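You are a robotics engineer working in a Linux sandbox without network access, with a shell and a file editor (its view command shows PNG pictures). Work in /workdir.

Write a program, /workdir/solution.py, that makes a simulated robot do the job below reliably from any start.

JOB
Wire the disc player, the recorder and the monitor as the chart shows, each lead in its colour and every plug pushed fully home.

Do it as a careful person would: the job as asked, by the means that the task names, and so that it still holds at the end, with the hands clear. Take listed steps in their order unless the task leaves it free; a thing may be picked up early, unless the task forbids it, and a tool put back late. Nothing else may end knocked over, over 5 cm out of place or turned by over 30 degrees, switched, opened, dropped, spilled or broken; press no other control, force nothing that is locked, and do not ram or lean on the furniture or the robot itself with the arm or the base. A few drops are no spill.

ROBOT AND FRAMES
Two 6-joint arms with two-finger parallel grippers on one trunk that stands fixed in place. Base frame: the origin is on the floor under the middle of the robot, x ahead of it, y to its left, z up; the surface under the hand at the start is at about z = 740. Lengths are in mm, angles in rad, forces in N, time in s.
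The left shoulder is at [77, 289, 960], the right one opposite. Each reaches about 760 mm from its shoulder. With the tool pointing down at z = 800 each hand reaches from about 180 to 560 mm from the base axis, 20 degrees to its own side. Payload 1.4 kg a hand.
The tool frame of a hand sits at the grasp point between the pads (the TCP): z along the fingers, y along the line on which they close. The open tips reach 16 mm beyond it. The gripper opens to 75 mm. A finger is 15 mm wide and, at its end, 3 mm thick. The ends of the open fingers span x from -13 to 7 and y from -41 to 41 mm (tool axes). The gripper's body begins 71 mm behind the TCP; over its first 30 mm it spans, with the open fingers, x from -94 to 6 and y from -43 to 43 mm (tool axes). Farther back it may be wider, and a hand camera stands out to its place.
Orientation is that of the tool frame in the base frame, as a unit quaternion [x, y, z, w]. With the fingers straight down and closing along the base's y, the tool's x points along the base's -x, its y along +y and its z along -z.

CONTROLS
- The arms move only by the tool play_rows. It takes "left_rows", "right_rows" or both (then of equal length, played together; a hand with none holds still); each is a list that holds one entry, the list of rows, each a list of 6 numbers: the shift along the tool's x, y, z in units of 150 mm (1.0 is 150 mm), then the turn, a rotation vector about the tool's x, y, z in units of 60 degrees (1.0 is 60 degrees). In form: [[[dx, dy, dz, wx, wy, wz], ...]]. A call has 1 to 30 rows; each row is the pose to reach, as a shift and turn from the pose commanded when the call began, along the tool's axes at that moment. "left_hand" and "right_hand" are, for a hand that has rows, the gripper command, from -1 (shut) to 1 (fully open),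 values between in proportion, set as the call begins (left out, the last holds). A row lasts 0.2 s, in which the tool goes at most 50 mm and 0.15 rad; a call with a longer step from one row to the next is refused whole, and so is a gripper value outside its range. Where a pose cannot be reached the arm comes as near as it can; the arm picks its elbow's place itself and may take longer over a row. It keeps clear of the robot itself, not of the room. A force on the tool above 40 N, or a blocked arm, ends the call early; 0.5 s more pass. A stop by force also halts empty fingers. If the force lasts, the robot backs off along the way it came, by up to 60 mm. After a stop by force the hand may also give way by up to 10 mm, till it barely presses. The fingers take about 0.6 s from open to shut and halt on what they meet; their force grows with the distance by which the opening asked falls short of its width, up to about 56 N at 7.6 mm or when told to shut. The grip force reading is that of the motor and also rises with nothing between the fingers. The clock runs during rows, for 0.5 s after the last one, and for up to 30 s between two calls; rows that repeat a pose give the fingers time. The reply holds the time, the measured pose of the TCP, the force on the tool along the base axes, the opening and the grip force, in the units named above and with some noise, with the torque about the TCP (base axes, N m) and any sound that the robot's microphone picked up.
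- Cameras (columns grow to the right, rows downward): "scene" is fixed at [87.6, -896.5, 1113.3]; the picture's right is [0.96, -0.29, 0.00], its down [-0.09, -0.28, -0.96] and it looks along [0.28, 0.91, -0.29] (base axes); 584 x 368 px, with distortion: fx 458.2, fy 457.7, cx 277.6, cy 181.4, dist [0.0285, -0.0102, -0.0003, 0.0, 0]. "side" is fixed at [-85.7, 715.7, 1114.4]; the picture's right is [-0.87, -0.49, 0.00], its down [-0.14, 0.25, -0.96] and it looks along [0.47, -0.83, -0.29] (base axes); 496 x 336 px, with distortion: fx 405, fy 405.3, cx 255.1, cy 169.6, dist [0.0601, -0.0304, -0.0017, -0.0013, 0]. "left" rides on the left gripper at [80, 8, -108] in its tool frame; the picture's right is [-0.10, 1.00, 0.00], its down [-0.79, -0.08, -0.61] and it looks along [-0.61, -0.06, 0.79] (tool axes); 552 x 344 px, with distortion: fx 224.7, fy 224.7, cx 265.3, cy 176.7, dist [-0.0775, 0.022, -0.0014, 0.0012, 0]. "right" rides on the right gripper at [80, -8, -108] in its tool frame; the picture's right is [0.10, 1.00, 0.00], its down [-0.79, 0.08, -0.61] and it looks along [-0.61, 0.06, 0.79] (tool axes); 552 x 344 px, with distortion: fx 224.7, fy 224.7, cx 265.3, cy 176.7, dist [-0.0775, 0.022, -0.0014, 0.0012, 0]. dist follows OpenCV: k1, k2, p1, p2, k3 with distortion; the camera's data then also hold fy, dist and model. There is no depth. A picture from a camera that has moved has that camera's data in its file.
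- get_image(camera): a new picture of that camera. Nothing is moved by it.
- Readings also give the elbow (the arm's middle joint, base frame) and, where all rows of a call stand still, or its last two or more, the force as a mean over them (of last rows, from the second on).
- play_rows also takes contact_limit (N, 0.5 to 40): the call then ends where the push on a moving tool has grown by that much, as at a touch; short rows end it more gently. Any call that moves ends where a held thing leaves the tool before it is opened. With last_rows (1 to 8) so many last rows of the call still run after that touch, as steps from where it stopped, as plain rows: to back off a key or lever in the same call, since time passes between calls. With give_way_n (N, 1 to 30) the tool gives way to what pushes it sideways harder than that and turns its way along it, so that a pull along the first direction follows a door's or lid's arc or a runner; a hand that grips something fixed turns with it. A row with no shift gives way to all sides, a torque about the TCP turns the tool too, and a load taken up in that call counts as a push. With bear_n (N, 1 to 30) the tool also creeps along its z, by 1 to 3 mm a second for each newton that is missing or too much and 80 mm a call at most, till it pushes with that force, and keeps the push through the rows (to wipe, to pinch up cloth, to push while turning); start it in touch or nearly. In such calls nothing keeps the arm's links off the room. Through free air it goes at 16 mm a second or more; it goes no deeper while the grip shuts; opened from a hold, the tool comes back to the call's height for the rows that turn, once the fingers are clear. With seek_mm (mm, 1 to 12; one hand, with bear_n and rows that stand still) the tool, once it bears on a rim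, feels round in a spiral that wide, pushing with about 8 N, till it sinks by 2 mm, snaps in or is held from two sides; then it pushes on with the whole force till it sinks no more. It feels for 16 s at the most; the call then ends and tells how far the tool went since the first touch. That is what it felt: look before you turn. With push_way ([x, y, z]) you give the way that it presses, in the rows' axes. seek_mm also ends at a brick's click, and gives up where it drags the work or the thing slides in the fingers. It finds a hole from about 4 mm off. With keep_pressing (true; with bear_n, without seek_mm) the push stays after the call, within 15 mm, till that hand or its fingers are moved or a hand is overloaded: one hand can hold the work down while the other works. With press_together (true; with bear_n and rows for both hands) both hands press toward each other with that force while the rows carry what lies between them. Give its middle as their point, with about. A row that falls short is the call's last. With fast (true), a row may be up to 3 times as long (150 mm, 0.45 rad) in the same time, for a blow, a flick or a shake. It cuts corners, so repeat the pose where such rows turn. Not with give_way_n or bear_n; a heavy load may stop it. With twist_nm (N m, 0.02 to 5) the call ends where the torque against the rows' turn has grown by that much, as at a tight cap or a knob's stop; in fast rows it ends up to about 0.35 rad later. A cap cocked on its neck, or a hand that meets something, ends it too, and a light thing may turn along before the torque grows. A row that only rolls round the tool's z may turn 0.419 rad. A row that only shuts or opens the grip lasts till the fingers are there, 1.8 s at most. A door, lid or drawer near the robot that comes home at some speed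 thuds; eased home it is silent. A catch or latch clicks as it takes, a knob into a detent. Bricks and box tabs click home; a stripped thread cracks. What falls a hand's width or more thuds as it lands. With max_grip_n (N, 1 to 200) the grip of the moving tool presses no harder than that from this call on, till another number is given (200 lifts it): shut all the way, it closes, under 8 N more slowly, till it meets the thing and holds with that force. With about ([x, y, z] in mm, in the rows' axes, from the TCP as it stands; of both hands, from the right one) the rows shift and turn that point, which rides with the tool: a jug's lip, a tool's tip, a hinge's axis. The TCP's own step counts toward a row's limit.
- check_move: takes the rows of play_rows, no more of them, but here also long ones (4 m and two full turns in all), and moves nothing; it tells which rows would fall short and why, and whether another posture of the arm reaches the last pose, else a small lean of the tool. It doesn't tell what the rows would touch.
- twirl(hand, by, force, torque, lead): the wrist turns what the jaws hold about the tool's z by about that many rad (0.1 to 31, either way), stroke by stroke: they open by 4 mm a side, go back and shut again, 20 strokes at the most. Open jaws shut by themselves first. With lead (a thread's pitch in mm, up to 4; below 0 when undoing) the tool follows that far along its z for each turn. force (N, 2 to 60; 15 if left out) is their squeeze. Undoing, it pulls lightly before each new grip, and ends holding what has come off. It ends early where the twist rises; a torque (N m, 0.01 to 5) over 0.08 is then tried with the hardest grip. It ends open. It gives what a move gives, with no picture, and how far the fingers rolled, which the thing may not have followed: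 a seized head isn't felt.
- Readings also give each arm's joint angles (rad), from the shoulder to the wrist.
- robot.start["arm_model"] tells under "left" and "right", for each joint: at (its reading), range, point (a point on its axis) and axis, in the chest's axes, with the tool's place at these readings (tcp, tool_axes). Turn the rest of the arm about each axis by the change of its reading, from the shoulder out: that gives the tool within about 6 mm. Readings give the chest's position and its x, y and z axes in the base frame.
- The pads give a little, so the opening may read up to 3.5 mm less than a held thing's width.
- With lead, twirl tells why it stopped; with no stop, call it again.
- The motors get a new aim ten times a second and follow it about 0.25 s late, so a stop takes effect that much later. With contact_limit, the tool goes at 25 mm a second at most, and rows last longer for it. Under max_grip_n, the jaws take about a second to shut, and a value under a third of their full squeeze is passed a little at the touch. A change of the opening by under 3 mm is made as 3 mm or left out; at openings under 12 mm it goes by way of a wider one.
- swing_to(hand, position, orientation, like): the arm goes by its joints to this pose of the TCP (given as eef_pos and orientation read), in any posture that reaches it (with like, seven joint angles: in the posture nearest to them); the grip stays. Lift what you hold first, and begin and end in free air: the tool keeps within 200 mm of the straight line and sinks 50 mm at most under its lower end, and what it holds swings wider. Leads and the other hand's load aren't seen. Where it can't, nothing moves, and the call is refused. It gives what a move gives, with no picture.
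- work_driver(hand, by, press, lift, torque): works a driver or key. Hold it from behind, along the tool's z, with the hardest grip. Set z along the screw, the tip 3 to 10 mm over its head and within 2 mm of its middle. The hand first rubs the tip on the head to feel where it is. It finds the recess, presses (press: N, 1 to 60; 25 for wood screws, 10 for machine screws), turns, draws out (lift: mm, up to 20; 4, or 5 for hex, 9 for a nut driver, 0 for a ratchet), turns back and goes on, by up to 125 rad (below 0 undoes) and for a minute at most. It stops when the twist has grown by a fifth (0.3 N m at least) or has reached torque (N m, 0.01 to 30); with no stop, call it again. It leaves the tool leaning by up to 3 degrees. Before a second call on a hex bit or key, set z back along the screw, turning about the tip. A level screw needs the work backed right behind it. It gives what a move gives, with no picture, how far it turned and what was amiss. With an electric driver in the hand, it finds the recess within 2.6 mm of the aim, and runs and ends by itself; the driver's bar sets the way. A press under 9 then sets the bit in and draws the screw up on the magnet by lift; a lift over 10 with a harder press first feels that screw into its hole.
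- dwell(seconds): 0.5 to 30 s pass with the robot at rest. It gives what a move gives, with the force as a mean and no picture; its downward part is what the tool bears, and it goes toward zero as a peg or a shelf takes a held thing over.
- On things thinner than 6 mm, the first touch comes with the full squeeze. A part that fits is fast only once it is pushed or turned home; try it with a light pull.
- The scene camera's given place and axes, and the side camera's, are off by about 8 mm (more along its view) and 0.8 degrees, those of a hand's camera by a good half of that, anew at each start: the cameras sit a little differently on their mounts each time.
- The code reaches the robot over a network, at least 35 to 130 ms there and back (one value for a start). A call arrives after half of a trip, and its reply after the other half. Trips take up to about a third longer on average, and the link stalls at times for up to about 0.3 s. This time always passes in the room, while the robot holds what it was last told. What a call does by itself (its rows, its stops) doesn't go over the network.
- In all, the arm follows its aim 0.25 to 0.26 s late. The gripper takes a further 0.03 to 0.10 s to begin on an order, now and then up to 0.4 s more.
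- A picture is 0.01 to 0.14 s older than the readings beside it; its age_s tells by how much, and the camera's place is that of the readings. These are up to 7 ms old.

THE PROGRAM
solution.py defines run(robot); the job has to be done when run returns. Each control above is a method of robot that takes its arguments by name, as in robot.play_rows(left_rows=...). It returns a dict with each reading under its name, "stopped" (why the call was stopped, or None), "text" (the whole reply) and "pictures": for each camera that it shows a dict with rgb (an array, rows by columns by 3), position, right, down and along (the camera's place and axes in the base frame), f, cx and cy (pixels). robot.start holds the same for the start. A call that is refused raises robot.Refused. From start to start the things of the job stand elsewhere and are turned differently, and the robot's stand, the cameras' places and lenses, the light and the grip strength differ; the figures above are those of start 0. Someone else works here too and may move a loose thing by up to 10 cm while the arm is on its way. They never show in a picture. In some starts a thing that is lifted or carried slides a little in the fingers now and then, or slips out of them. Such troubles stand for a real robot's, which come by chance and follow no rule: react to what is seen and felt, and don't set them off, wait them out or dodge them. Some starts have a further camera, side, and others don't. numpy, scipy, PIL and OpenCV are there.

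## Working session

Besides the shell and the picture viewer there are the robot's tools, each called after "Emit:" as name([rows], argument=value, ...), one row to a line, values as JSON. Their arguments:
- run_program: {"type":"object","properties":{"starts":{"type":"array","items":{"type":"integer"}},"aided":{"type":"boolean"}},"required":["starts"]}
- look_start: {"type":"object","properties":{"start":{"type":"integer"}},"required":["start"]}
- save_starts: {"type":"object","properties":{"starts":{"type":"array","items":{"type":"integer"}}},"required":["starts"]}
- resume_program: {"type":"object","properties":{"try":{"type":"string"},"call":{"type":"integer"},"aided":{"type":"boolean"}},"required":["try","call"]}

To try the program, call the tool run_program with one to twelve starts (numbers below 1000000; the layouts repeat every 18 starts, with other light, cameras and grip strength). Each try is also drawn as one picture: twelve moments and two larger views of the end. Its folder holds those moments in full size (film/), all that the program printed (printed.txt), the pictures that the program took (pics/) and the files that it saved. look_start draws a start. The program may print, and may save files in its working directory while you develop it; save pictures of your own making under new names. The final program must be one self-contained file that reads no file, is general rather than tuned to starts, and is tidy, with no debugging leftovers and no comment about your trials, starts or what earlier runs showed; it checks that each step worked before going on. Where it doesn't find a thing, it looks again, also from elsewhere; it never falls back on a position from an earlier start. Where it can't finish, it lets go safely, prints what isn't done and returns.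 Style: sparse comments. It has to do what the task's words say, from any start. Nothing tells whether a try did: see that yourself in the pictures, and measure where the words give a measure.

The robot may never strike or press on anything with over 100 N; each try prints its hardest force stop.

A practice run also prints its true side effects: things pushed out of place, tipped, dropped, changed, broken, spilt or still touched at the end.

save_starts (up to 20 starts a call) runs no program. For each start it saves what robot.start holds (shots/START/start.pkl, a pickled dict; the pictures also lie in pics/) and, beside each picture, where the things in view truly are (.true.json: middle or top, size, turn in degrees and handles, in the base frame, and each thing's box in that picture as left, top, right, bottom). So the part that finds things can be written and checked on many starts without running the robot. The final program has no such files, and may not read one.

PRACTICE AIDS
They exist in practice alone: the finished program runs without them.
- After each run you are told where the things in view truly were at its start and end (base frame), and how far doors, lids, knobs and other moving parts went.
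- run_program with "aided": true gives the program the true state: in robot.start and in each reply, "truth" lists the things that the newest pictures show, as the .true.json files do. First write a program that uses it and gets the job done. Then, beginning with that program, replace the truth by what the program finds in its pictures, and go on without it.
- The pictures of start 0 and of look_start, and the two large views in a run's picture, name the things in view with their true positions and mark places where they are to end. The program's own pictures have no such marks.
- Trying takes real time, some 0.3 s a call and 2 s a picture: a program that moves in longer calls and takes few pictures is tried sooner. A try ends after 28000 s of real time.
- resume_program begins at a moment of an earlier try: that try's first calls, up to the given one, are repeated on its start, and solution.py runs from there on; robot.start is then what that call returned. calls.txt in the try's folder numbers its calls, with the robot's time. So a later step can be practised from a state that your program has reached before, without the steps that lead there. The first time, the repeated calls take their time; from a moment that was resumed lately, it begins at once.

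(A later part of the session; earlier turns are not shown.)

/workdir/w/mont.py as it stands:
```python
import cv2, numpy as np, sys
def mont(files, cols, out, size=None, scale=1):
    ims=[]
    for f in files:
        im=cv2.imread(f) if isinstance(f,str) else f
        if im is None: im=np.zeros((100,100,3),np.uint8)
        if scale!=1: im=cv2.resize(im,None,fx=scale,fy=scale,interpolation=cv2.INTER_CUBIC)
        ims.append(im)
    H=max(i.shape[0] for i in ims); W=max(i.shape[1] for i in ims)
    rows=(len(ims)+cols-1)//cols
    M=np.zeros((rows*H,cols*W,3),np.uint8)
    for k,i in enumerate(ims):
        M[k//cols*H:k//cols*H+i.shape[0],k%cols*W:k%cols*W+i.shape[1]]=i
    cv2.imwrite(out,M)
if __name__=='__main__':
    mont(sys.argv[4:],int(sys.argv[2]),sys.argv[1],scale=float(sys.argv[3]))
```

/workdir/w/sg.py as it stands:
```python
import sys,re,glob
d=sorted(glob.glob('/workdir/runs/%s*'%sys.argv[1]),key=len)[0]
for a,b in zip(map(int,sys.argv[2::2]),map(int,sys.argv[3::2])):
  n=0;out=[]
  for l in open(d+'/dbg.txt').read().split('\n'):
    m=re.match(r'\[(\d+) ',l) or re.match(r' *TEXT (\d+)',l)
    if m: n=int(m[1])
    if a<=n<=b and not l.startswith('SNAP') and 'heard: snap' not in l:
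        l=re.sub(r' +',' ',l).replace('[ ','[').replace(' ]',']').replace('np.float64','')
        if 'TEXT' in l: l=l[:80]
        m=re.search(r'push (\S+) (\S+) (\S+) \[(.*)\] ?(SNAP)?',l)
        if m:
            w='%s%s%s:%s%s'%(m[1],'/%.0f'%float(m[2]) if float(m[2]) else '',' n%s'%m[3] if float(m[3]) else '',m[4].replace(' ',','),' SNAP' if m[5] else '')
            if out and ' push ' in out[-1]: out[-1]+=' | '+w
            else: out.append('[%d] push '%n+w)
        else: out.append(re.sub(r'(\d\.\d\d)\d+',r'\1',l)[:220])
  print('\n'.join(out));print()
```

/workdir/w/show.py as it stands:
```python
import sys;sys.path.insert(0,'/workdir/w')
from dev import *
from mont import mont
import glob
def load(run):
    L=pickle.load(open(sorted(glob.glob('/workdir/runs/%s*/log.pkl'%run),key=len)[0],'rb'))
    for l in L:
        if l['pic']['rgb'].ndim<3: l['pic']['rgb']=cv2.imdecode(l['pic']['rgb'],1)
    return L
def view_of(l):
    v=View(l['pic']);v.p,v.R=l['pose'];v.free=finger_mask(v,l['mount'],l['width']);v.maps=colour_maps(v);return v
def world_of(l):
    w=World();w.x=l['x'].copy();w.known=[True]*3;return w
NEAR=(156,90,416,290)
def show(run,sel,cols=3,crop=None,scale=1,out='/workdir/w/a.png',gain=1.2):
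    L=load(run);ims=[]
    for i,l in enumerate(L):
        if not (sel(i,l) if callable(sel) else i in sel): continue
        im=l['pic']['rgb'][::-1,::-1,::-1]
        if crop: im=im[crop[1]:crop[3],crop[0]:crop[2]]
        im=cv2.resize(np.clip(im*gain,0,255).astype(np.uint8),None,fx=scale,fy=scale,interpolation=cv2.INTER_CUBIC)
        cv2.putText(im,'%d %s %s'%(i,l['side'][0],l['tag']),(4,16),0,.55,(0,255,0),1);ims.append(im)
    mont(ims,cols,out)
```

```bash
cd /workdir && python3 w/sg.py 039_start13 480 790 | cut -c1-200
```

```text
[480] push 17:7.1,-0.6,4.5 | 19/2:6.9,-1.4,4.8 | 21/4:6.2,-1.4,5.5 | 23/6:6.2,-1.2,6.3 | 25/8:5.7,-1.2,7.1
[486 #90] slid 0.1 [9.4 -0. 1.]
[487] push 11 n-0.08:11.,-1.,2.3 SNAP
[488 #90] RESULT (2, 'VIDEO IN') heard
[491 #91] order [('white', 1), ('black', 1)] 0.0
[491 #91] ==== lead white ((1, 'AUDIO OUT'), (2, 'AUDIO IN')) t 1173
[493 #92] refind [<white 404 -101 -7° w0.67>, <white 403 -182 -7° w0.31>, <white 508 177 -1° w0.19>, <white 558 222 -7° w0.19>, <white 470 273 18° w0.14>, <white 525 -461 165° w0.08>, <white 505 298 3
[493 #92] next connect <white 404 -101 -7° w1.32> False right [0. 28.] ((1, 'AUDIO OUT'),)
[495 #93] seen [<white 404 -102 -5° w0.72>]
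[495 #93] shift [0. 0. 0.]
[498 #94] seen [<white 403 -102 -6° w0.56>]
[498 #94] fouling 0
[500 #94] held [1.5 0. 11.1] 11.3
[504 #95] tip 1.25
[512 #97] aim [-6. -0.9 -0.5] [-4. 1.3 2.6] [-4.7 1.2 0.6] [-4.1 -0.1 -1.2]
[514] push 3:-0.6,-6.6,-3.9 | 6:-0.7,-7.2,-3.2 | 9:-0.9,-7.9,-2.6
[517 #97] move right [474.9 -37.3 790.2] err [-6.9 -0.6 -2.3]
[517 #97] drag [-0.8 -1.3 -9.]
[518 #97] true [513.0, 194.0, 785.0] tilt 0 yaw -4.0
[518 #97] ENTER white (1, 'AUDIO OUT') (0, 0) -0.9 False
[527 #99] aim [-8.5 0.9 -0.3] [-3.5 3.1 2.3] [-2.2 1. 1.3] [-2.2 0.9 1.3]
[531 #99] aim [-6.4 -0.9 -0.4] [-5.7 -1.1 -0.2] [-5.4 -0.9 0.1] [-3.5 0.6 0.8]
[533] push 3:3.8,-0.1,-0.5 | 6:8.5,-1.5,-0.5 | 9:9.5,-2.9,-0.7
[535 #99] ENTER white (1, 'AUDIO OUT') (0, 2.2) 9.5 True
[536] push 11:14.,-3.,0.1 SNAP
[537 #99] RESULT (1, 'AUDIO OUT') heard
[542 #101] refind [<white 410 -185 -53° w0.25>, <white 558 229 -7° w0.19>, <white 487 181 -165° w0.12>]
[544 #102] refind [<white 400 -175 -46° w0.92>, <white 516 -29 -5° w0.53>, <white 552 212 -7° w0.44>, <white 500 167 -4° w0.40>, <white 454 264 7° w0.14>, <white 440 341 -172° w0.12>, <white 495 286 2
[544 #102] next connect <white 400 -175 -46° w0.81> False right [0. 28.] ((2, 'AUDIO IN'),)
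[546 #103] seen [<white 399 -174 -47° w0.64>]
[546 #103] shift [1.5 1.4 0.]
[549 #104] seen [<white 401 -177 -44° w0.32>, <white 389 -164 -54° w0.15>]
[549 #104] fouling 32
[549 #104] FAILED a cable lay beside a white plug
[553 #105] refind [<white 402 -175 -56° w0.30>, <white 557 227 -5° w0.19>, <white 504 180 -0° w0.16>]
[555 #106] refind [<white 400 -175 -47° w0.95>, <white 551 211 -6° w0.47>, <white 512 167 -7° w0.46>, <white 512 -30 -5° w0.23>, <white 442 342 -172° w0.12>, <white 457 265 7° w0.10>, <white 488 282 2
[555 #106] next lay_anew <white 400 -175 -47° w0.81> False right [0. 28.] (<white 384 -161 0° w0.00>, <white 384 -161 0° w0.00>)
[557 #107] seen [<white 404 -179 -45° w0.52>]
[557 #107] shift [0. 0. 0.]
[560 #108] seen [<white 406 -181 -45° w0.46>, <white 396 -171 -52° w0.21>]
[560 #108] fouling 80
[560 #108] FAILED a cable lay beside a white plug
[564 #109] refind [<white 408 -183 -51° w0.29>, <white 504 181 -1° w0.16>, <white 561 230 -164° w0.12>]
[566 #110] refind [<white 400 -175 -46° w0.99>, <white 495 168 0° w0.35>, <white 554 212 -169° w0.30>, <white 517 -29 -5° w0.28>, <white 470 272 -141° w0.20>, <white 510 296 -135° w0.08>, <white 495 3
[566 #110] next lay_anew <white 400 -175 -46° w0.81> False right [0. 28.] (<white 384 -161 0° w0.00>, <white 384 -161 0° w0.00>)
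[568 #111] seen [<white 399 -174 -47° w0.64>]
[568 #111] shift [1.5 1.4 0.]
[571 #112] seen [<white 401 -176 -45° w0.30>, <white 389 -162 -52° w0.17>]
[571 #112] fouling 18
[573 #112] held [1.7 -1.4 11.] 11.3
[581 #113] refind [<white 510 180 -2° w0.19>, <white 559 226 -5° w0.19>, <white 477 175 -161° w0.15>, <white 420 -150 15° w0.14>, <white 479 280 -150° w0.12>]
[583 #114] refind [<white 416 -152 18° w0.79>, <white 498 165 -7° w0.44>, <white 550 210 -7° w0.42>, <white 500 349 7° w0.25>, <white 465 269 -142° w0.24>, <white 477 175 -161° w0.15>, <white 539 313 
[583 #114] next connect <white 416 -152 18° w0.81> False right [0. 28.] ((2, 'AUDIO IN'),)
[585 #115] seen [<white 415 -150 14° w0.58>]
[585 #115] shift [0. 0. 0.]
[588 #116] seen [<white 429 -137 20° w0.21>]
[588 #116] fouling 0
[590 #116] held [-0.6 1. 12.2] 11.3
[595 #117] tip None
[597 #118] tip 5.0
[597 #118] FAILED a white plug sat askew in the fingers
[603 #119] refind [<white 430 -145 25° w0.59>, <white 555 224 -6° w0.22>, <white 504 178 -1° w0.20>, <white 472 275 16° w0.12>, <white 522 -459 165° w0.07>]
[603 #119] next connect <white 430 -145 25° w0.81> False right [0. 28.] ((2, 'AUDIO IN'),)
[605 #120] seen [<white 424 -147 20° w0.62>]
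[605 #120] shift [0. 0. 0.]
[608 #121] seen [<white 432 -137 31° w0.42>]
[608 #121] FAILED a white plug had moved
[612 #122] refind [<white 437 -135 37° w0.62>, <white 556 222 -6° w0.22>, <white 506 176 -3° w0.21>, <white 488 282 -134° w0.17>, <white 516 -20 169° w0.13>, <white 465 271 15° w0.11>, <white 514 -459
[612 #122] next connect <white 437 -135 37° w0.81> False right [0. 28.] ((2, 'AUDIO IN'),)
[614 #123] seen [<white 436 -134 30° w0.54>]
[614 #123] shift [0. 0. 0.]
[617 #124] seen [<white 438 -130 34° w0.40>]
[617 #124] fouling 0
[619 #124] held [0.1 -0.8 12.1] 11.5
[624 #125] tip -7.0
[626 #126] tip -7.25
[626 #126] FAILED a white plug sat askew in the fingers
[632 #127] refind [<white 434 -133 46° w0.57>, <white 555 221 -6° w0.22>, <white 504 175 -3° w0.18>, <white 512 -20 168° w0.14>, <white 466 271 15° w0.11>, <white 513 -460 -45° w0.07>, <white 506 299 
[632 #127] next lay_anew <white 434 -133 46° w0.81> <white 392 -142 -57° w0.00> right [180. 0.] (<white 387 -97 -109° w0.00>, <white 419 -125 -6° w0.00>)
[636 #127] held [2.3 1.4 10.] 1.8
[640 #127] order [('black', 1)] 0
[640 #127] ==== lead black ((1, 'ANT OUT'), (2, 'ANT IN')) t 1540
[643 #128] refind [<black 377 70 -82° w0.54>, <black 443 75 -88° w0.25>, <black 542 121 -166° w0.14>]
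[645 #129] refind [<black 378 68 -81° w1.15>, <black 443 72 -83° w0.81>, <black 542 121 -166° w0.14>, <black 558 229 165° w0.09>]
[645 #129] next connect <black 443 72 -83° w1.36> False left [0. 28.] ((1, 'ANT OUT'),)
[647 #130] seen [<black 440 75 -75° w0.40>]
[647 #130] shift [0. 0. 0.]
[650 #131] seen [<black 443 85 -126° w0.09>]
[650 #131] fouling 0
[652 #131] held [1.3 -2.5 11.7] 11.9
[658 #132] look check_grip left 0 jump [-0.3 0.1 -0.3]
[658 #132] tip -1.5
[663 #134] aim [-6.5 0.2 -0.5]
[665] push 3:-2.6,1.2,1.6 | 6:-0.4,2.,4.2 | 9:-1.1,1.8,4.8
[668 #134] move left [478.6 -84.1 792.9] err [-5.6 2.7 9.6]
[668 #134] drag [-0.2 2.1 3.3]
[669 #134] true [485.0, -60.0, 792.0] tilt -17 yaw -18.0
[669 #134] ENTER black (1, 'ANT OUT') (0, 0) -1.1 True
[670] push 11:-0.6,2.8,5.3 | 13:-0.9,2.6,5.5 | 15/1:-0.3,3.6,6.1 | 17/3:-1.,3.6,6.7 | 19/5:-1.5,3.5,7.5 | 21/7:-1.9,4.4,7.1 | 23/9:38.4,-7.2,8. | -2:39.4,-6.1,6.7 | -4:36.7,-5.,7.5 | -6 n-0.06:38.5,-8
[683 #134] RESULT (1, 'ANT OUT') SILENT
[685 #134] move left [491.7 -95.8 861.5] err [-18.7 22.2 -73.3]
[686 #134] move left [457.9 -81.3 836.8] err [-15.3 29.5 -72.7]
[687 #135] look sight_panel left 0 jump [0.7 0.1 -0.1]
 TEXT 688 None ["left hand out of reach, approached as far as the arm can: row 1
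[689 #135] move left [472.7 -83.3 796.8] err [-29.2 32.2 -32.6]
[690 #135] PUSH HOME (1, 'ANT OUT') False
[692 #135] move left [421.7 -44.1 815.2] err [-9.8 13.7 -40.4]
[694 #135] move left [388.3 -27.9 814.3] err [12.1 1.4 -20.7]
[696 #136] move left [317.6 62.8 920.] err [71.9 -45.3 -47.1]
[697 #137] RECOVER 2 True ((476.42), (-165.31), (-0.23), (786.20))
[697 #137] refind [<black 461 -47 -160° w0.27>, <black 503 36 90° w0.14>, <black 533 213 -106° w0.09>, <black 551 168 157° w0.04>]
[698 #137] move left [377.6 162.8 920.] err [39.4 -103.9 -40.7]
[699 #138] look scan left 2 jump [-0.4 0. 0.2]
[699 #138] RECOVER 1 True ((535.92), (225.17), (-0.17), (786.25))
[699 #138] RECOVER 2 True ((494.02), (-130.91), (-0.32), (786.28))
[699 #138] refind [<black 458 -37 -177° w0.78>, <black 503 36 90° w0.23>, <black 501 15 -66° w0.13>, <black 541 175 165° w0.11>, <black 533 213 -106° w0.09>, <black 519 89 -90° w0.05>, <black 522 131 
[699 #138] PUT OFF a black plug lies out of reach
[701 #139] empty [(1, 145), (1, 295), (2, 0)]
 TEXT 702 stopped in row 14 (left hand): the force on the tool passed its limit 
[702 #139] move left [290. 400. 930.] err [119.5 -336.1 -53.1]
[704 #140] empty [(1, 145), (2, 82), (2, 140)]
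[706 #140] move left [300. 40. 920.] err [65.7 -4.7 -34.2]
[707 #141] look scan left 2 jump [1. 0.1 -0.3]
[707 #141] RECOVER 1 True ((524.08), (233.88), (-0.24), (786.22))
[707 #141] RECOVER 2 True ((497.47), (-133.90), (-0.40), (786.21))
[707 #141] empty [(2, 82), (2, 140)]
 TEXT 708 stopped in row 11 (left hand): the force on the tool passed its limit 
[708 #141] move left [300. 200. 920.] err [85.4 -144.6 -34.7]
[709 #142] RECOVER 0 False ((564.03), (349.22), (0.11), (786.07))
[709 #142] empty [(1, 145), (2, 82), (2, 140)]
 TEXT 710 stopped in row 10 (left hand): the force on the tool passed its limit 
[710 #142] move left [300. 360. 920.] err [79.2 -265.4 -30.7]
[711 #143] look scan left 0 jump [0.7 -11.4 -3.]
[711 #143] RECOVER 0 False ((564.03), (349.22), (0.11), (786.07))
[711 #143] RECOVER 1 True ((538.31), (255.90), (-0.35), (786.07))
[711 #143] RECOVER 2 True ((470.89), (-103.26), (-0.50), (786.07))
[711 #143] empty [(2, 82), (2, 140)]
[711 #143] order [('black', 1), ('white', 1)] 1.0
[711 #143] ==== lead black ((1, 'ANT OUT'), (2, 'ANT IN')) t 1914
 TEXT 712 stopped in row 14 (left hand): the force on the tool passed its limit 
[712 #143] move left [290. 400. 930.] err [82. -278.6 -42.8]
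[714 #144] look scan right 0 jump [-0. 1.6 -0.5]
[714 #144] RECOVER 1 False ((538.22), (255.68), (-0.35), (786.07))
[714 #144] RECOVER 2 False ((470.89), (-103.26), (-0.50), (786.07))
[714 #144] refind []
[716 #144] move left [321.1 31. 920.] err [45.6 25.7 -37.9]
[717 #145] look scan left 0 jump [0.6 1.8 -1.3]
[717 #145] RECOVER 1 False ((538.22), (255.68), (-0.35), (786.07))
[717 #145] RECOVER 2 True ((451.29), (-74.16), (-0.54), (786.09))
[717 #145] refind [<black 341 169 -125° w0.48>, <black 402 57 -143° w0.42>]
[717 #145] next connect <black 341 169 -125° w0.00> False left [0. 28.] ((1, 'ANT OUT'),)
[719 #145] move left [343.7 173.1 818.1] err [3.2 -39.9 10.4]
[720 #146] look locate left 0 jump [-0.9 0.5 0.5]
[720 #146] seen [<black 342 171 -124° w0.26>]
[720 #146] shift [0. -0. 0.]
[721 #146] move left [344.2 174.7 774.1] err [9.1 -37.6 10.9]
[721 #146] FAILED a cable hung over a black plug
[723 #146] move left [368.3 156.5 827.5] err [-2.1 -1.1 7.3]
[726 #147] RECOVER 1 True ((542.02), (282.30), (-0.40), (786.07))
[726 #147] RECOVER 2 True ((455.59), (-72.17), (-0.54), (786.07))
[726 #147] refind [<black 417 48 -125° w0.55>, <black 344 169 -126° w0.42>, <black 544 213 -22° w0.08>]
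[726 #147] next lay_anew <black 344 169 -126° w0.00> <black 372 205 -131° w0.00> left [0. 0.] (<black 346 242 -90° w0.00>, <black 349 196 -84° w0.00>)
[728 #147] move left [371.7 204.8 775.] err [-7. -1.3 0.6]
[731 #147] held [4.2 -2.4 9.7] 1.6
[737 #148] refind [<black 323 202 -118° w0.54>, <black 416 48 -124° w0.29>, <black 535 214 170° w0.11>]
[739 #149] RECOVER 0 False ((564.11), (349.17), (0.11), (786.09))
[739 #149] refind [<black 325 206 -119° w1.35>, <black 416 48 -124° w0.45>, <black 535 214 170° w0.11>, <black 470 88 156° w0.09>]
[739 #149] next connect <black 325 206 -119° w0.00> False left [0. 28.] ((2, 'ANT IN'),)
[741 #150] seen [<black 326 207 -120° w0.62>]
[741 #150] shift [0. -0. 0.]
[744 #151] seen [<black 338 222 -118° w0.21>]
[744 #151] fouling 0
[745 #151] move left [328.2 211.2 755.6] err [5.9 -4.6 3.1]
[746 #151] held [2.1 -7.6 11.4] 11.3
[750 #151] move left [324.4 18. 831.3] err [11.3 7.1 -0.1]
[751 #151] move left [371.3 -20.7 832.4] err [12.9 10.2 3.8]
[751 #151] FAILED a cable caught
[752 #151] move left [328.2 211.2 768.1] err [-2.1 -9.3 6.9]
[753 #151] move left [328.2 211.2 757.1] err [-0.8 -7.9 3.1]
[755 #151] move left [336.4 221.8 805.4] err [1.9 -10.1 0.9]
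[757 #152] refind [<black 301 190 -106° w0.47>, <black 418 50 -143° w0.20>]
[759 #153] RECOVER 0 False ((564.16), (349.13), (0.11), (786.07))
[759 #153] refind [<black 301 190 -106° w0.47>, <black 418 50 -143° w0.34>, <black 476 86 152° w0.12>]
[759 #153] next connect <black 301 190 -106° w0.00> False left [0. 28.] ((2, 'ANT IN'),)
[761 #154] seen [<black 303 195 -110° w0.64>]
[761 #154] shift [0. -0. 0.]
[762 #154] move left [304.5 199. 774.1] err [-2. -6.7 0.7]
[764 #155] seen [<black 308 205 -121° w0.24>]
[764 #155] fouling 0
[765 #155] move left [304.5 199. 755.6] err [3. -7.3 2.3]
[766 #155] held [6.1 -5.3 8.5] 11.3
[770 #155] move left [333.7 13.7 829.8] err [8.1 5. 2.6]
[771 #155] move left [375.1 -22.7 830.6] err [11.3 7.7 4.9]
[772 #155] move left [375.1 -22.7 830.6] err [7. 5.5 6.1]
[773 #156] tip None
[774 #156] move left [345.5 -5.8 845.5] err [5.5 3.2 -5.2]
[775 #157] tip 2.0
[776 #157] move left [412. -46.7 796.5] err [-23.5 23.7 9.6]
[778 #158] move left [423.9 -53.3 796.6] err [-37.6 29.3 11.5]
[780 #159] move left [428.8 -55.9 796.5] err [-43.9 32.9 10.9]
 TEXT 783 stopped in row 2 (left hand): the force on the tool passed its limit a
[783 #159] aim [-64.7 6.3 5.] [-64.8 6. 5.] [-65.4 6.5 4.5] [-67.7 7.7 4.6]
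[784 #159] move left [428.8 -55.9 796.5] err [-45.8 37. 5.]
[787 #159] aim [-68.2 8.5 -0.5] [-65.2 7.7 0.4] [-67.4 8.8 1.4] [-108.1 32.6 -1.7]
[788 #159] move left [428.8 -55.9 796.5] err [-89.9 77.3 10.9]
```

```bash
cd /workdir && python3 -c "
import sys;sys.path.insert(0,'w')
from show import *
show('039_start13',[128,129,130,131,132,133,134,135,136],cols=3)
"
```

```text
(no output)
```

View /workdir/w/a.png

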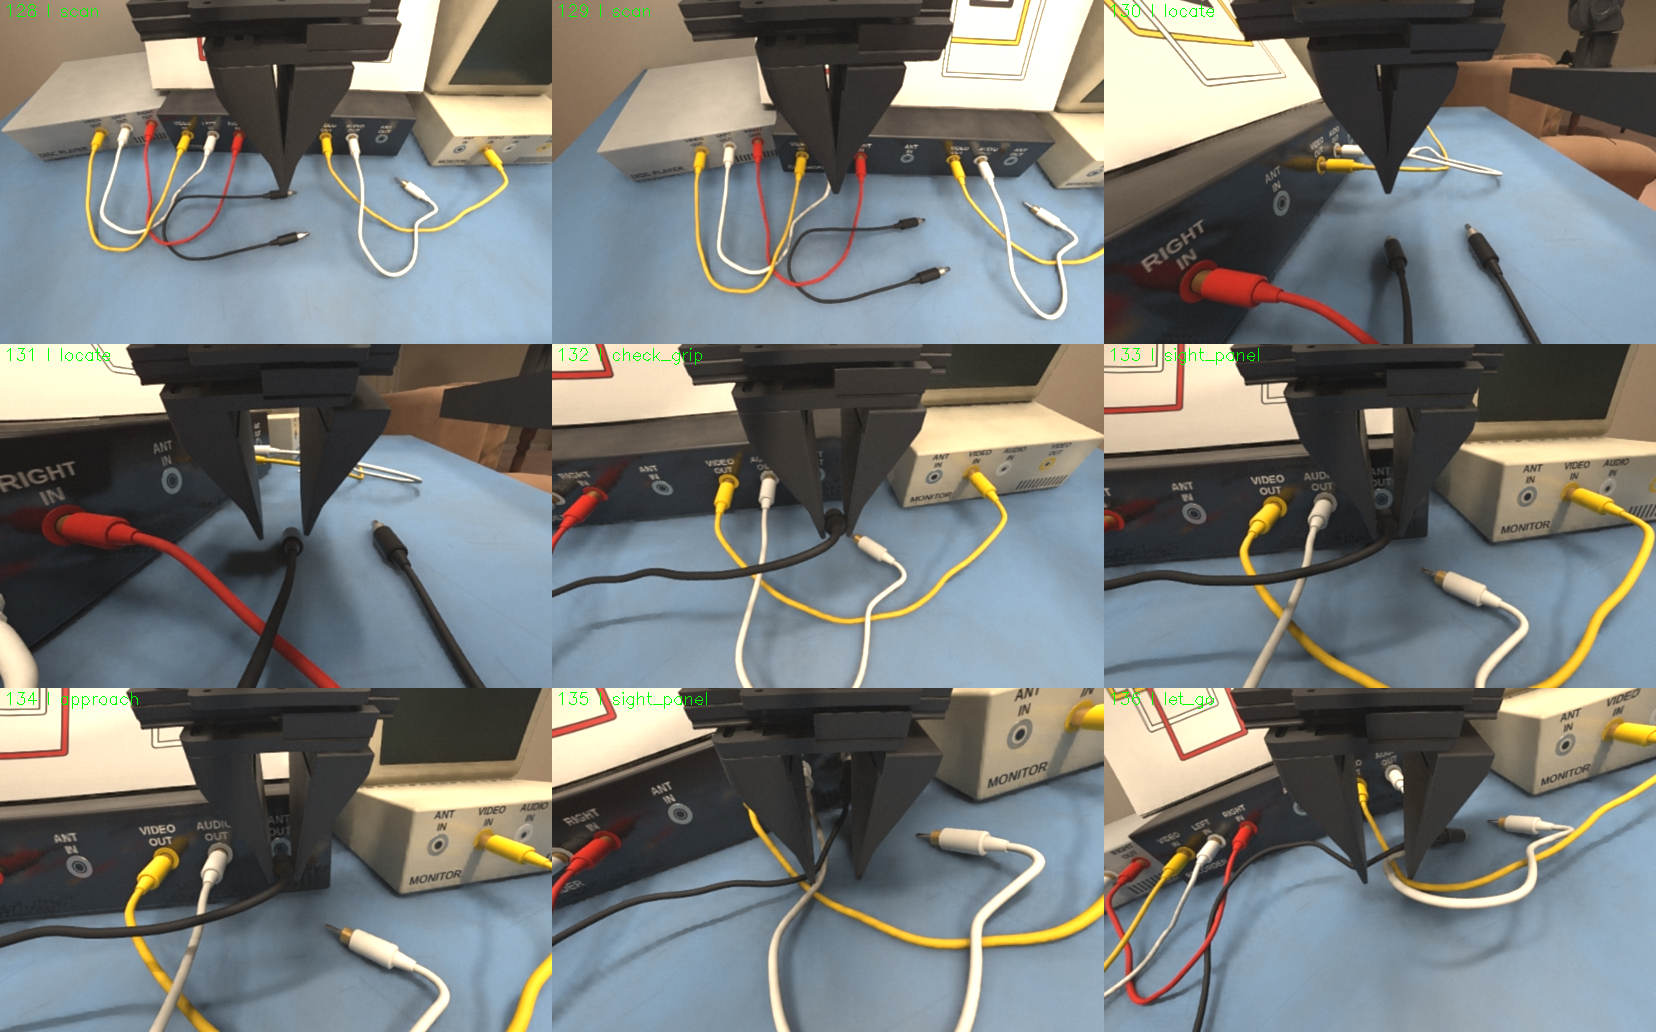

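```bash
cd /workdir && python3 w/sg.py 039_start13 0 490 | grep -E "====|order|next|FAILED|RESULT|found" | cut -c1-200; python3 -c "
import sys;sys.path.insert(0,'w')
from show import *
L=load('039_start13')
print([i for i,l in enumerate(L) if l['tag']=='scan'])
show('039_start13',lambda i,l:l['tag']=='scan' and i<100 and l['side']=='left',cols=3)
"
```

```text
[26 #11] found [<red 439 142 10° w2.52>, <yellow 387 -266 -29° w2.32>, <black 398 -9 -33° w2.30>, <yellow 369 328 -7° w2.19>, <white 353 147 2° w1.98>, <red 429 221 10° w1.95>, <yellow 349 -336 -28° w
[26 #11] order [('white', 0), ('red', 0), ('yellow', 0), ('yellow', 1), ('white', 1), ('black', 1)] 2.54
[26 #11] ==== lead white ((0, 'LEFT OUT'), (1, 'LEFT IN')) t 68
[28 #12] next connect <white 353 148 -3° w1.98> False left [0. 28.] ((0, 'LEFT OUT'),)
[64 #17] RESULT (0, 'LEFT OUT') SILENT
[98 #22] next connect <white 320 94 -100° w1.39> False left [0. 28.] ((1, 'LEFT IN'),)
[104 #24] FAILED a cable lay beside a white plug
[108 #25] next lay_anew <white 321 90 -96° w1.39> <white 342 183 -110° w0.00> left [180. 28.] (<white 424 263 -132° w0.00>, <white 369 185 -118° w0.00>)
[119 #26] next lay_anew <white 354 190 -131° w1.39> <white 387 222 -134° w0.00> left [180. 28.] (<white 401 264 -117° w0.00>, <white 379 225 -114° w0.00>)
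[129 #27] next connect <white 374 213 -103° w1.39> False left [0. 28.] ((1, 'LEFT IN'),)
[224 #39] FAILED a white plug would not go in
[230 #40] next connect <white 376 203 -91° w1.39> False left [0. 28.] ((1, 'LEFT IN'),)
[273 #46] RESULT (1, 'LEFT IN') heard
[276 #47] order [('red', 0), ('yellow', 0), ('yellow', 1), ('white', 1), ('black', 1)] 0.84
[276 #47] ==== lead red ((0, 'RIGHT OUT'), (1, 'RIGHT IN')) t 677
[278 #48] next connect <red 480 147 -48° w2.52> False left [0. 28.] ((1, 'RIGHT IN'),)
[312 #53] RESULT (1, 'RIGHT IN') heard
[317 #55] next lay_anew <red 504 195 -37° w1.95> <red 467 222 -34° w0.00> left [0. 28.] (<red 464 267 -63° w0.00>, <red 483 225 -66° w0.00>)
[327 #56] next connect <red 508 269 4° w1.95> False left [0. 28.] ((0, 'RIGHT OUT'),)
[354 #61] RESULT (0, 'RIGHT OUT') heard
[357 #62] order [('yellow', 0), ('yellow', 1), ('white', 1), ('black', 1)] 0.78
[357 #62] ==== lead yellow ((0, 'VIDEO OUT'), (1, 'VIDEO IN')) t 907
[359 #63] next connect <yellow 367 339 2° w2.19> False left [0. 28.] ((1, 'VIDEO IN'),)
[386 #68] RESULT (1, 'VIDEO IN') heard
[391 #70] next connect <yellow 393 396 62° w1.56> False left [0. 28.] ((0, 'VIDEO OUT'),)
[416 #75] RESULT (0, 'VIDEO OUT') heard
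[419 #76] order [('yellow', 1), ('white', 1), ('black', 1)] 0.78
[419 #76] ==== lead yellow ((1, 'VIDEO OUT'), (2, 'VIDEO IN')) t 1033
[421 #77] next connect <yellow 388 -268 -27° w2.32> False right [0. 28.] ((1, 'VIDEO OUT'),)
[447 #82] RESULT (1, 'VIDEO OUT') heard
[452 #84] next connect <yellow 335 -192 -77° w1.91> False right [0. 28.] ((2, 'VIDEO IN'),)
[488 #90] RESULT (2, 'VIDEO IN') heard
[6, 7, 8, 9, 10, 11, 12, 22, 25, 26, 27, 40, 48, 55, 56, 63, 70, 77, 84, 92, 101, 102, 105, 106, 109, 110, 113, 114, 119, 122, 127, 128, 129, 137, 138, 139, 140, 141, 142, 143, 144, 145, 147, 148, 149, 152, 153, 160, 161, 162, 163, 169, 170, 171, 172, 173, 174, 175, 176, 185, 186, 187, 188, 189, 190, 191, 192, 193, 194, 195, 196, 197, 198, 199, 200, 201, 202]
```

View /workdir/w/a.png

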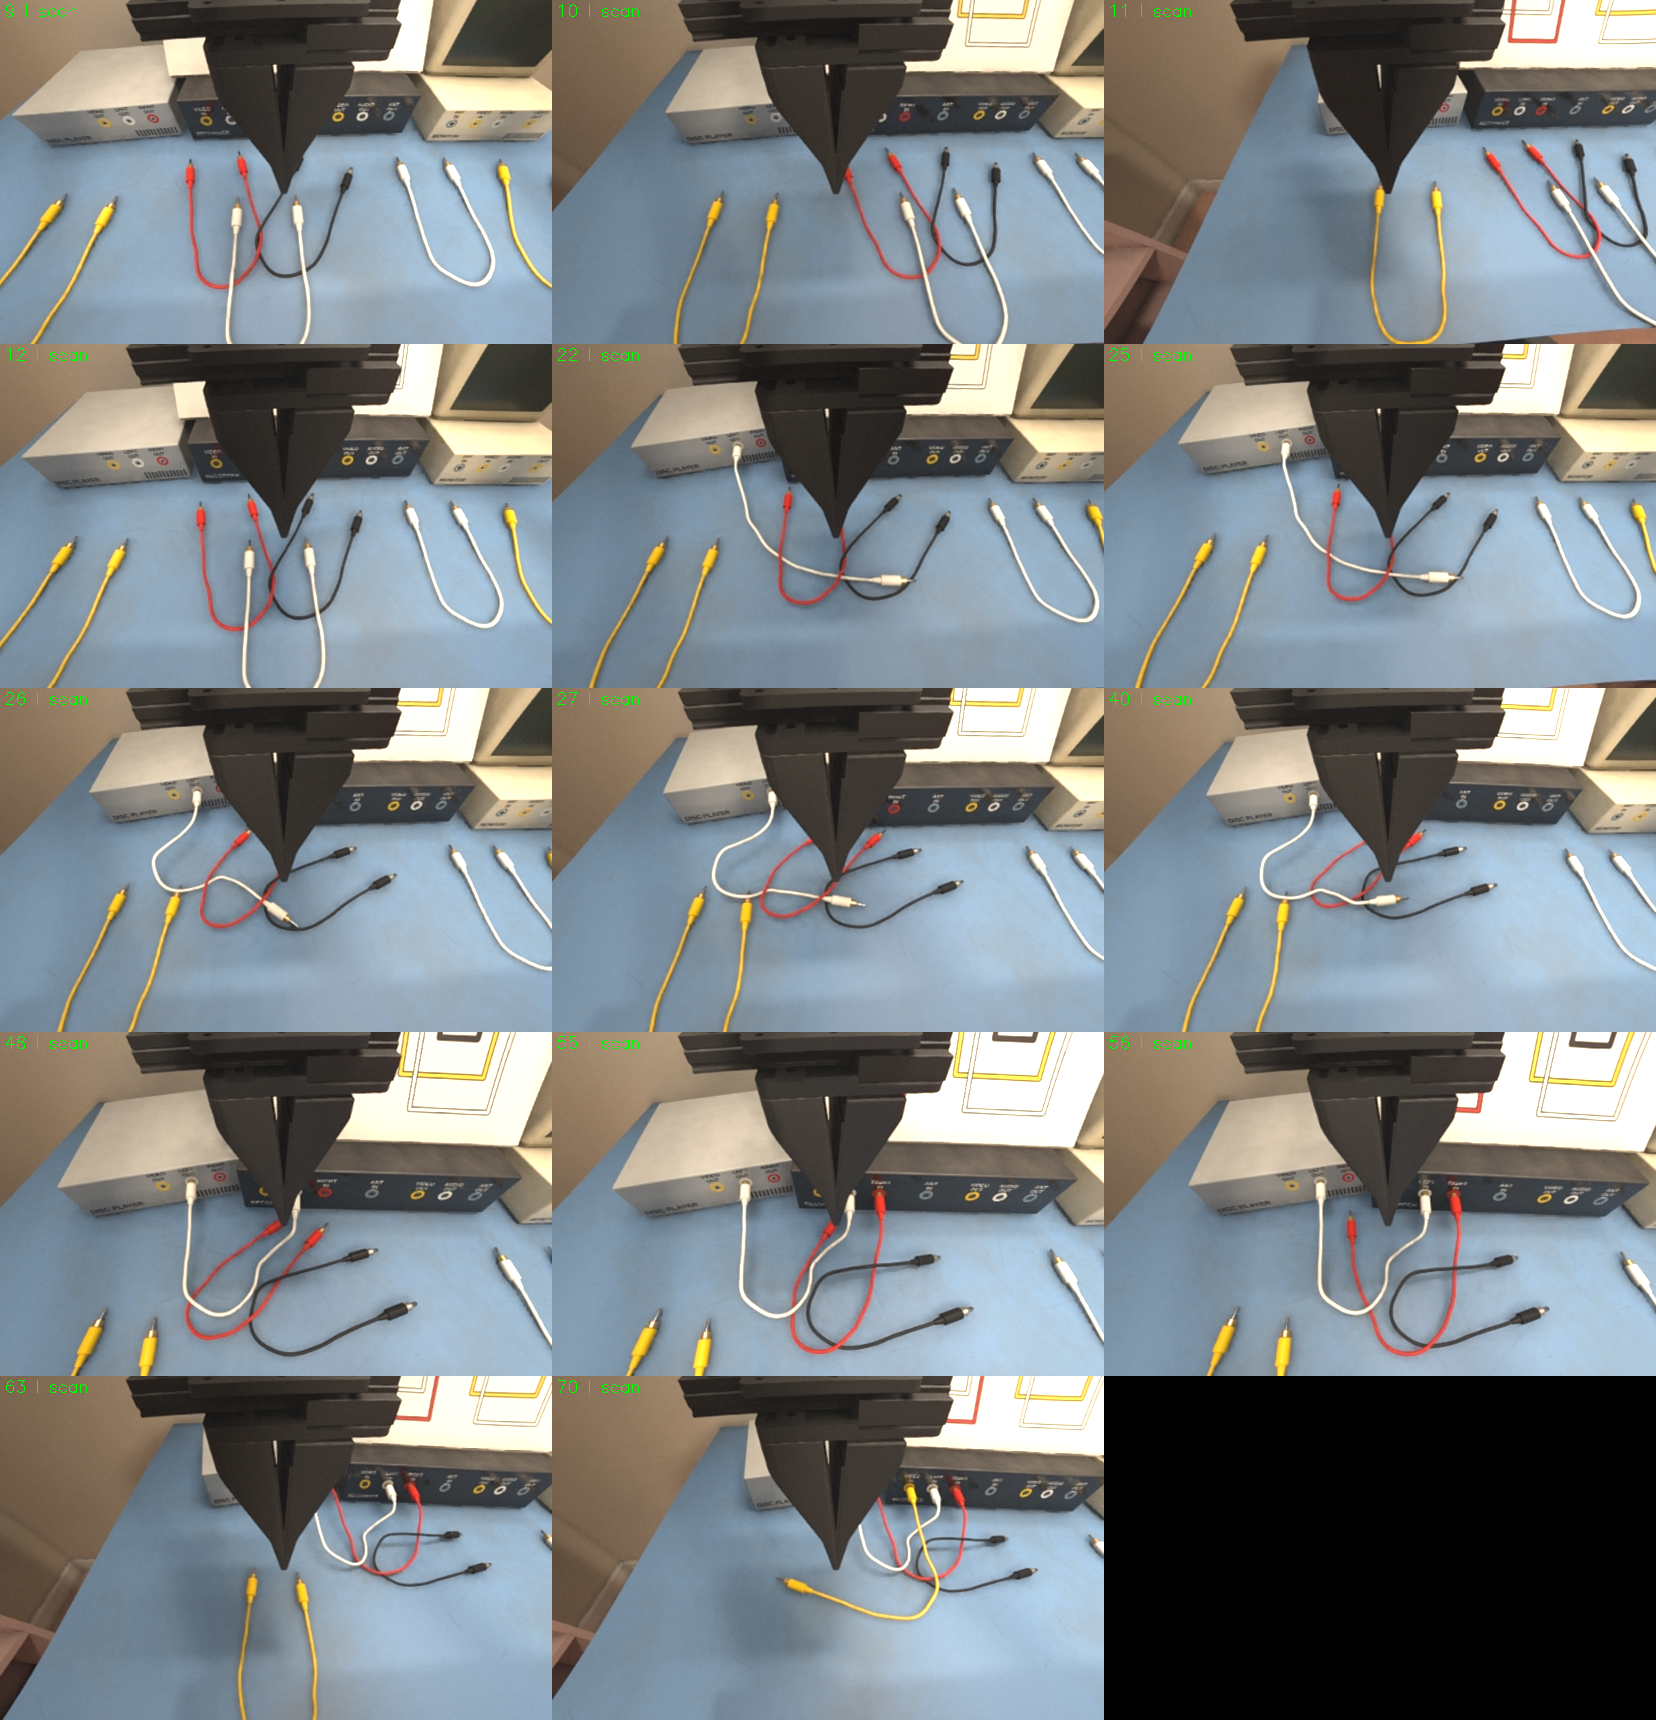

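```bash
cd /workdir && grep -h "held" runs/03[189]*/dbg.txt runs/02[5-8]*/dbg.txt | sed 's/.*held//' | tr -d '[]' | awk '$4>8{print $1,$2,$3,$4}' > /tmp/h.txt; python3 -c "
import numpy as np
a=np.loadtxt('/tmp/h.txt');print(len(a));print(np.percentile(a,[0,1,3,10,50,90,97,99,100],axis=0).round(1))
print(a[(abs(a[:,2]-11.45)>2.5)|(abs(a[:,3]-11.3)>.5)])
"; python3 w/sg.py 039_start14 0 2000 | grep -E "====|order|next|FAILED|RESULT|found|PUT" | cut -c1-170
```

```text
[26 #11] found [<yellow 347 -199 13° w2.47>, <red 375 216 -5° w2.45>, <red 382 295 -5° w2.30>, <white 421 152 -4° w2.21>, <yellow 365 339 -17° w2.09>, <yellow 365 -275 13
[26 #11] order [('red', 0), ('yellow', 0), ('white', 0), ('black', 1), ('white', 1), ('yellow', 1)] 3.37
[26 #11] ==== lead red ((0, 'RIGHT OUT'), (1, 'RIGHT IN')) t 73
[28 #12] next connect <red 381 295 -6° w2.30> False left [0. 28.] ((0, 'RIGHT OUT'),)
[59 #17] RESULT (0, 'RIGHT OUT') SILENT
[75 #20] next connect <red 395 190 -52° w2.45> False left [0. 28.] ((1, 'RIGHT IN'),)
[103 #25] RESULT (1, 'RIGHT IN') heard
[106 #26] order [('white', 0), ('yellow', 0), ('black', 1), ('white', 1), ('yellow', 1)] 1.42
[106 #26] ==== lead white ((0, 'LEFT OUT'), (1, 'LEFT IN')) t 222
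[108 #27] next connect <white 422 154 -2° w2.21> False left [0. 28.] ((0, 'LEFT OUT'),)
[158 #35] RESULT (0, 'LEFT OUT') SILENT
[171 #38] next connect <white 436 96 -79° w1.49> False left [0. 28.] ((1, 'LEFT IN'),)
[198 #43] RESULT (1, 'LEFT IN') heard
[201 #44] order [('yellow', 0), ('black', 1), ('white', 1), ('yellow', 1)] 1.41
[201 #44] ==== lead yellow ((0, 'VIDEO OUT'), (1, 'VIDEO IN')) t 449
[203 #45] next connect <yellow 366 340 -16° w2.09> False left [0. 28.] ((1, 'VIDEO IN'),)
[231 #50] RESULT (1, 'VIDEO IN') heard
[236 #52] next connect <yellow 393 400 52° w1.56> False left [0. 28.] ((0, 'VIDEO OUT'),)
[261 #57] RESULT (0, 'VIDEO OUT') heard
[264 #58] order [('black', 1), ('white', 1), ('yellow', 1)] 1.41
[264 #58] ==== lead black ((1, 'ANT OUT'), (2, 'ANT IN')) t 569
[266 #59] next connect <black 451 -38 6° w1.45> False right [0. 28.] ((2, 'ANT IN'),)
[300 #64] RESULT (2, 'ANT IN') heard
[305 #66] next connect <black 433 23 51° w1.69> False right [0. 28.] ((1, 'ANT OUT'),)
[335 #71] RESULT (1, 'ANT OUT') heard
[338 #72] order [('white', 1), ('yellow', 1)] 0.0
[338 #72] ==== lead white ((1, 'AUDIO OUT'), (2, 'AUDIO IN')) t 731
[343 #74] next connect <white 387 -123 -24° w1.97> False right [0. 28.] ((2, 'AUDIO IN'),)
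[349 #76] FAILED a cable lay beside a white plug
[355 #78] next lay_anew <white 395 218 128° w1.70> False left [180. 0.] (<white 359 121 40° w0.00>, <white 359 121 40° w0.00>)
[358 #79] FAILED a white plug had moved
[362 #80] next connect <white 394 -103 37° w1.70> False right [0. 28.] ((1, 'AUDIO OUT'),)
[365 #81] FAILED a white plug had moved
[371 #83] next connect <white 393 -101 39° w1.70> False right [0. 28.] ((1, 'AUDIO OUT'),)
[373 #84] FAILED a white plug had moved
[379 #86] next lay_anew <white 393 -102 37° w1.70> <white 322 -150 26° w0.00> right [0. 28.] (<white 349 -262 73° w0.00>, <white 361 -177 85° w0.00>)
[390 #87] next connect <white 374 -150 83° w1.97> False right [0. 28.] ((1, 'AUDIO OUT'),)
[414 #92] RESULT (1, 'AUDIO OUT') heard
[419 #94] next connect <white 398 -150 -53° w1.70> False right [0. 28.] ((2, 'AUDIO IN'),)
[449 #99] RESULT (2, 'AUDIO IN') heard
[452 #100] order [('yellow', 1)] 0
[452 #100] ==== lead yellow ((1, 'VIDEO OUT'), (2, 'VIDEO IN')) t 1034
[462 #105] PUT OFF a yellow plug was not found
[474 #110] order [('yellow', 1)] 0
[474 #110] ==== lead yellow ((1, 'VIDEO OUT'), (2, 'VIDEO IN')) t 1069
[484 #115] PUT OFF a yellow plug was not found
[496 #120] order [('yellow', 1)] 0
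[496 #120] ==== lead yellow ((1, 'VIDEO OUT'), (2, 'VIDEO IN')) t 1103
[506 #125] PUT OFF a yellow plug was not foundValueError: could not convert string to float: 'thing'

The above exception was the direct cause of the following exception:

Traceback (most recent call last):
  File "<string>", line 3, in <module>
    a=np.loadtxt('/tmp/h.txt');print(len(a));print(np.percentile(a,[0,1,3,10,50,90,97,99,100],axis=0).round(1))
ValueError: could not convert string 'thing' to float64 at row 43, column 1.
```

```bash
cd /workdir && grep -h "] held" runs/03[189]*/dbg.txt runs/02[5-8]*/dbg.txt | sed 's/.*held//' | tr -d '[]' | awk 'NF==4 && $4>8{print $1,$2,$3,$4}' > /tmp/h.txt; python3 -c "
import numpy as np
a=np.loadtxt('/tmp/h.txt');print(len(a));print(np.percentile(a,[0,1,3,10,50,90,97,99,100],axis=0).round(1))
print(a[(abs(a[:,2]-11.45)>2.5)|(abs(a[:,3]-11.3)>.5)])
"; python3 w/sg.py 039_start14 338 380 452 463| cut -c1-260;  python3 -c "
import sys;sys.path.insert(0,'w')
from show import *
show('039_start14',[73,74,75,76,77,78,80,81,83,84,101,102],cols=3)
"
```

```text
252
[[-6.  -8.7  7.9  9.8]
 [-4.4 -5.8  8.1 10.8]
 [-3.4 -4.3  9.2 11.2]
 [-1.8 -2.5 10.7 11.2]
 [-0.2  0.  12.  11.4]
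 [ 3.8  2.2 13.1 11.9]
 [ 7.8  4.1 15.  12. ]
 [ 9.2  4.8 16.4 12. ]
 [11.2 15.8 19.  12.2]]
[[-1.3 -1.9 12.6 12. ]
 [ 2.   1.5 10.8 11.9]
 [ 0.3  1.2 11.  11.9]
 [ 4.3 -4.1 10.8 11.9]
 [-2.6 -1.5 12.9 11.9]
 [ 6.5  3.2  8.1 11.5]
 [ 5.9 -2.7  8.  11.5]
 [ 6.  -8.7 19.   9.8]
 [ 5.6 -2.9 16.8 11.2]
 [ 9.2  1.8 15.4 10.8]
 [ 7.9 -0.2 15.4 11.2]
 [ 9.3  0.4 15.6 11.2]
 [ 8.3 -1.7 16.  11.2]
 [ 6.8 -2.5 15.4 10.8]
 [ 0.8 -0.8 11.8 11.9]
 [-2.7 -1.1 12.1 11.9]
 [-1.6  0.5 12.6 11.9]
 [ 0.6 -0.7 11.4 11.9]
 [ 2.8  4.9 14.7 11.3]
 [ 1.3 -2.5 11.7 11.9]
 [ 6.1 -5.3  8.5 11.3]
 [ 6.  -0.4 18.3  9.8]
 [ 1.2  2.9 10.9 12. ]
 [ 1.8  0.9 14.4 11.2]
 [-1.7  1.1 13.2 11.9]
 [-0.3 -0.5 11.8 12. ]
 [-0.2  2.2 12.5 12. ]
 [-1.2 -0.6 12.3 12.2]
 [ 1.6  0.1 11.8 12. ]
 [-0.4 -0.3 12.5 12. ]
 [-0.4  0.  12.3 12.2]
 [ 0.5 -0.8 11.9 12. ]
 [ 1.6 -0.1  8.4 11.7]
 [ 1.5 -4.7  8.1 11.6]
 [-1.6  0.6 12.  12. ]
 [-1.6  2.3 12.2 11.9]
 [-0.4 -2.2 12.4 12. ]
 [-0.8 -1.9 12.6 12. ]
 [-0.6 -0.6 12.5 12. ]
 [-2.8  0.8 12.3 12. ]
 [-0.3 -0.4 11.4 12. ]
 [ 0.6 -1.1 11.4 11.9]
 [ 2.  -3.2  9.7 11.9]
 [11.2  1.4  7.9 11.5]]
[338 #72] order [('white', 1), ('yellow', 1)] 0.0
[338 #72] ==== lead white ((1, 'AUDIO OUT'), (2, 'AUDIO IN')) t 731
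[340 #73] refind [<white 384 -122 159° w0.34>, <white 405 277 -139° w0.21>, <white 496 218 172° w0.14>, <white 441 308 43° w0.14>, <white 521 334 16° w0.14>, <white 395 220 128° w0.13>, <white 460 171 -24° w0.12>, <white
[343 #74] refind [<white 387 -123 -24° w0.74>, <white 393 -102 41° w0.34>, <white 507 200 -174° w0.27>, <white 405 277 -139° w0.21>, <white 496 218 172° w0.14>, <white 441 308 43° w0.14>, <white 521 334 16° w0.14>, <whit
[343 #74] next connect <white 387 -123 -24° w1.97> False right [0. 28.] ((2, 'AUDIO IN'),)
[346 #75] seen [<white 387 -123 -22° w0.39>]
[346 #75] shift [0. 0. 0.]
[349 #76] seen [<white 386 -123 -20° w0.24>]
[349 #76] fouling 32
[349 #76] FAILED a cable lay beside a white plug
[353 #77] refind [<white 387 -124 -22° w0.37>, <white 442 309 43° w0.23>, <white 395 218 128° w0.19>, <white 405 277 -139° w0.18>, <white 457 174 -24° w0.14>, <white 488 219 172° w0.10>, <white 512 333 18° w0.06>]
[355 #78] refind [<white 387 -124 -22° w0.54>, <white 395 218 128° w0.35>, <white 405 277 -139° w0.32>, <white 466 160 -5° w0.31>, <white 393 -101 35° w0.26>, <white 490 208 169° w0.23>, <white 442 309 43° w0.23>, <white
[355 #78] next lay_anew <white 395 218 128° w1.70> False left [180. 0.] (<white 359 121 40° w0.00>, <white 359 121 40° w0.00>)
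[358 #79] seen []
[358 #79] FAILED a white plug had moved
[362 #80] refind [<white 394 -103 37° w0.36>, <white 386 -123 -24° w0.31>, <white 465 151 -19° w0.19>, <white 413 282 -142° w0.16>, <white 394 220 120° w0.11>]
[362 #80] next connect <white 394 -103 37° w1.70> False right [0. 28.] ((1, 'AUDIO OUT'),)
[365 #81] seen []
[365 #81] FAILED a white plug had moved
[369 #82] refind [<white 387 -124 -25° w0.37>, <white 443 309 43° w0.24>, <white 406 276 -136° w0.20>, <white 393 225 -80° w0.13>, <white 497 219 177° w0.13>, <white 476 264 -6° w0.10>, <white 457 174 -22° w0.10>, <white
[371 #83] refind [<white 387 -123 -26° w0.79>, <white 409 284 -139° w0.45>, <white 443 309 43° w0.38>, <white 393 -101 39° w0.33>, <white 494 206 -177° w0.31>, <white 393 220 -82° w0.29>, <white 518 327 -150° w0.15>, <wh
[371 #83] next connect <white 393 -101 39° w1.70> False right [0. 28.] ((1, 'AUDIO OUT'),)
[373 #84] seen [<white 386 -124 -17° w0.14>]
[373 #84] FAILED a white plug had moved
[377 #85] refind [<white 387 -124 -21° w0.32>, <white 442 309 43° w0.23>, <white 405 276 -135° w0.21>, <white 462 214 0° w0.13>, <white 391 223 128° w0.12>, <white 495 218 178° w0.12>, <white 460 173 -22° w0.11>, <white 
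[379 #86] refind [<white 387 -124 -21° w0.61>, <white 409 284 -138° w0.45>, <white 442 309 43° w0.35>, <white 393 -102 37° w0.33>, <white 494 208 170° w0.31>, <white 391 223 128° w0.25>, <white 462 214 0° w0.13>, <white 
[379 #86] next lay_anew <white 393 -102 37° w1.70> <white 322 -150 26° w0.00> right [0. 28.] (<white 349 -262 73° w0.00>, <white 361 -177 85° w0.00>)

[452 #100] order [('yellow', 1)] 0
[452 #100] ==== lead yellow ((1, 'VIDEO OUT'), (2, 'VIDEO IN')) t 1034
[454 #101] refind [<yellow 376 -273 -16° w0.23>]
[456 #102] refind [<yellow 373 -272 -16° w0.47>, <yellow 529 275 14° w0.08>]
[458 #103] refind [<yellow 373 -272 -16° w0.74>, <yellow 529 275 14° w0.08>]
[460 #104] refind [<yellow 373 -272 -16° w0.86>, <yellow 529 275 14° w0.08>]
[462 #105] refind [<yellow 373 -272 -16° w0.97>, <yellow 529 275 14° w0.08>]
[462 #105] PUT OFF a yellow plug was not found
```

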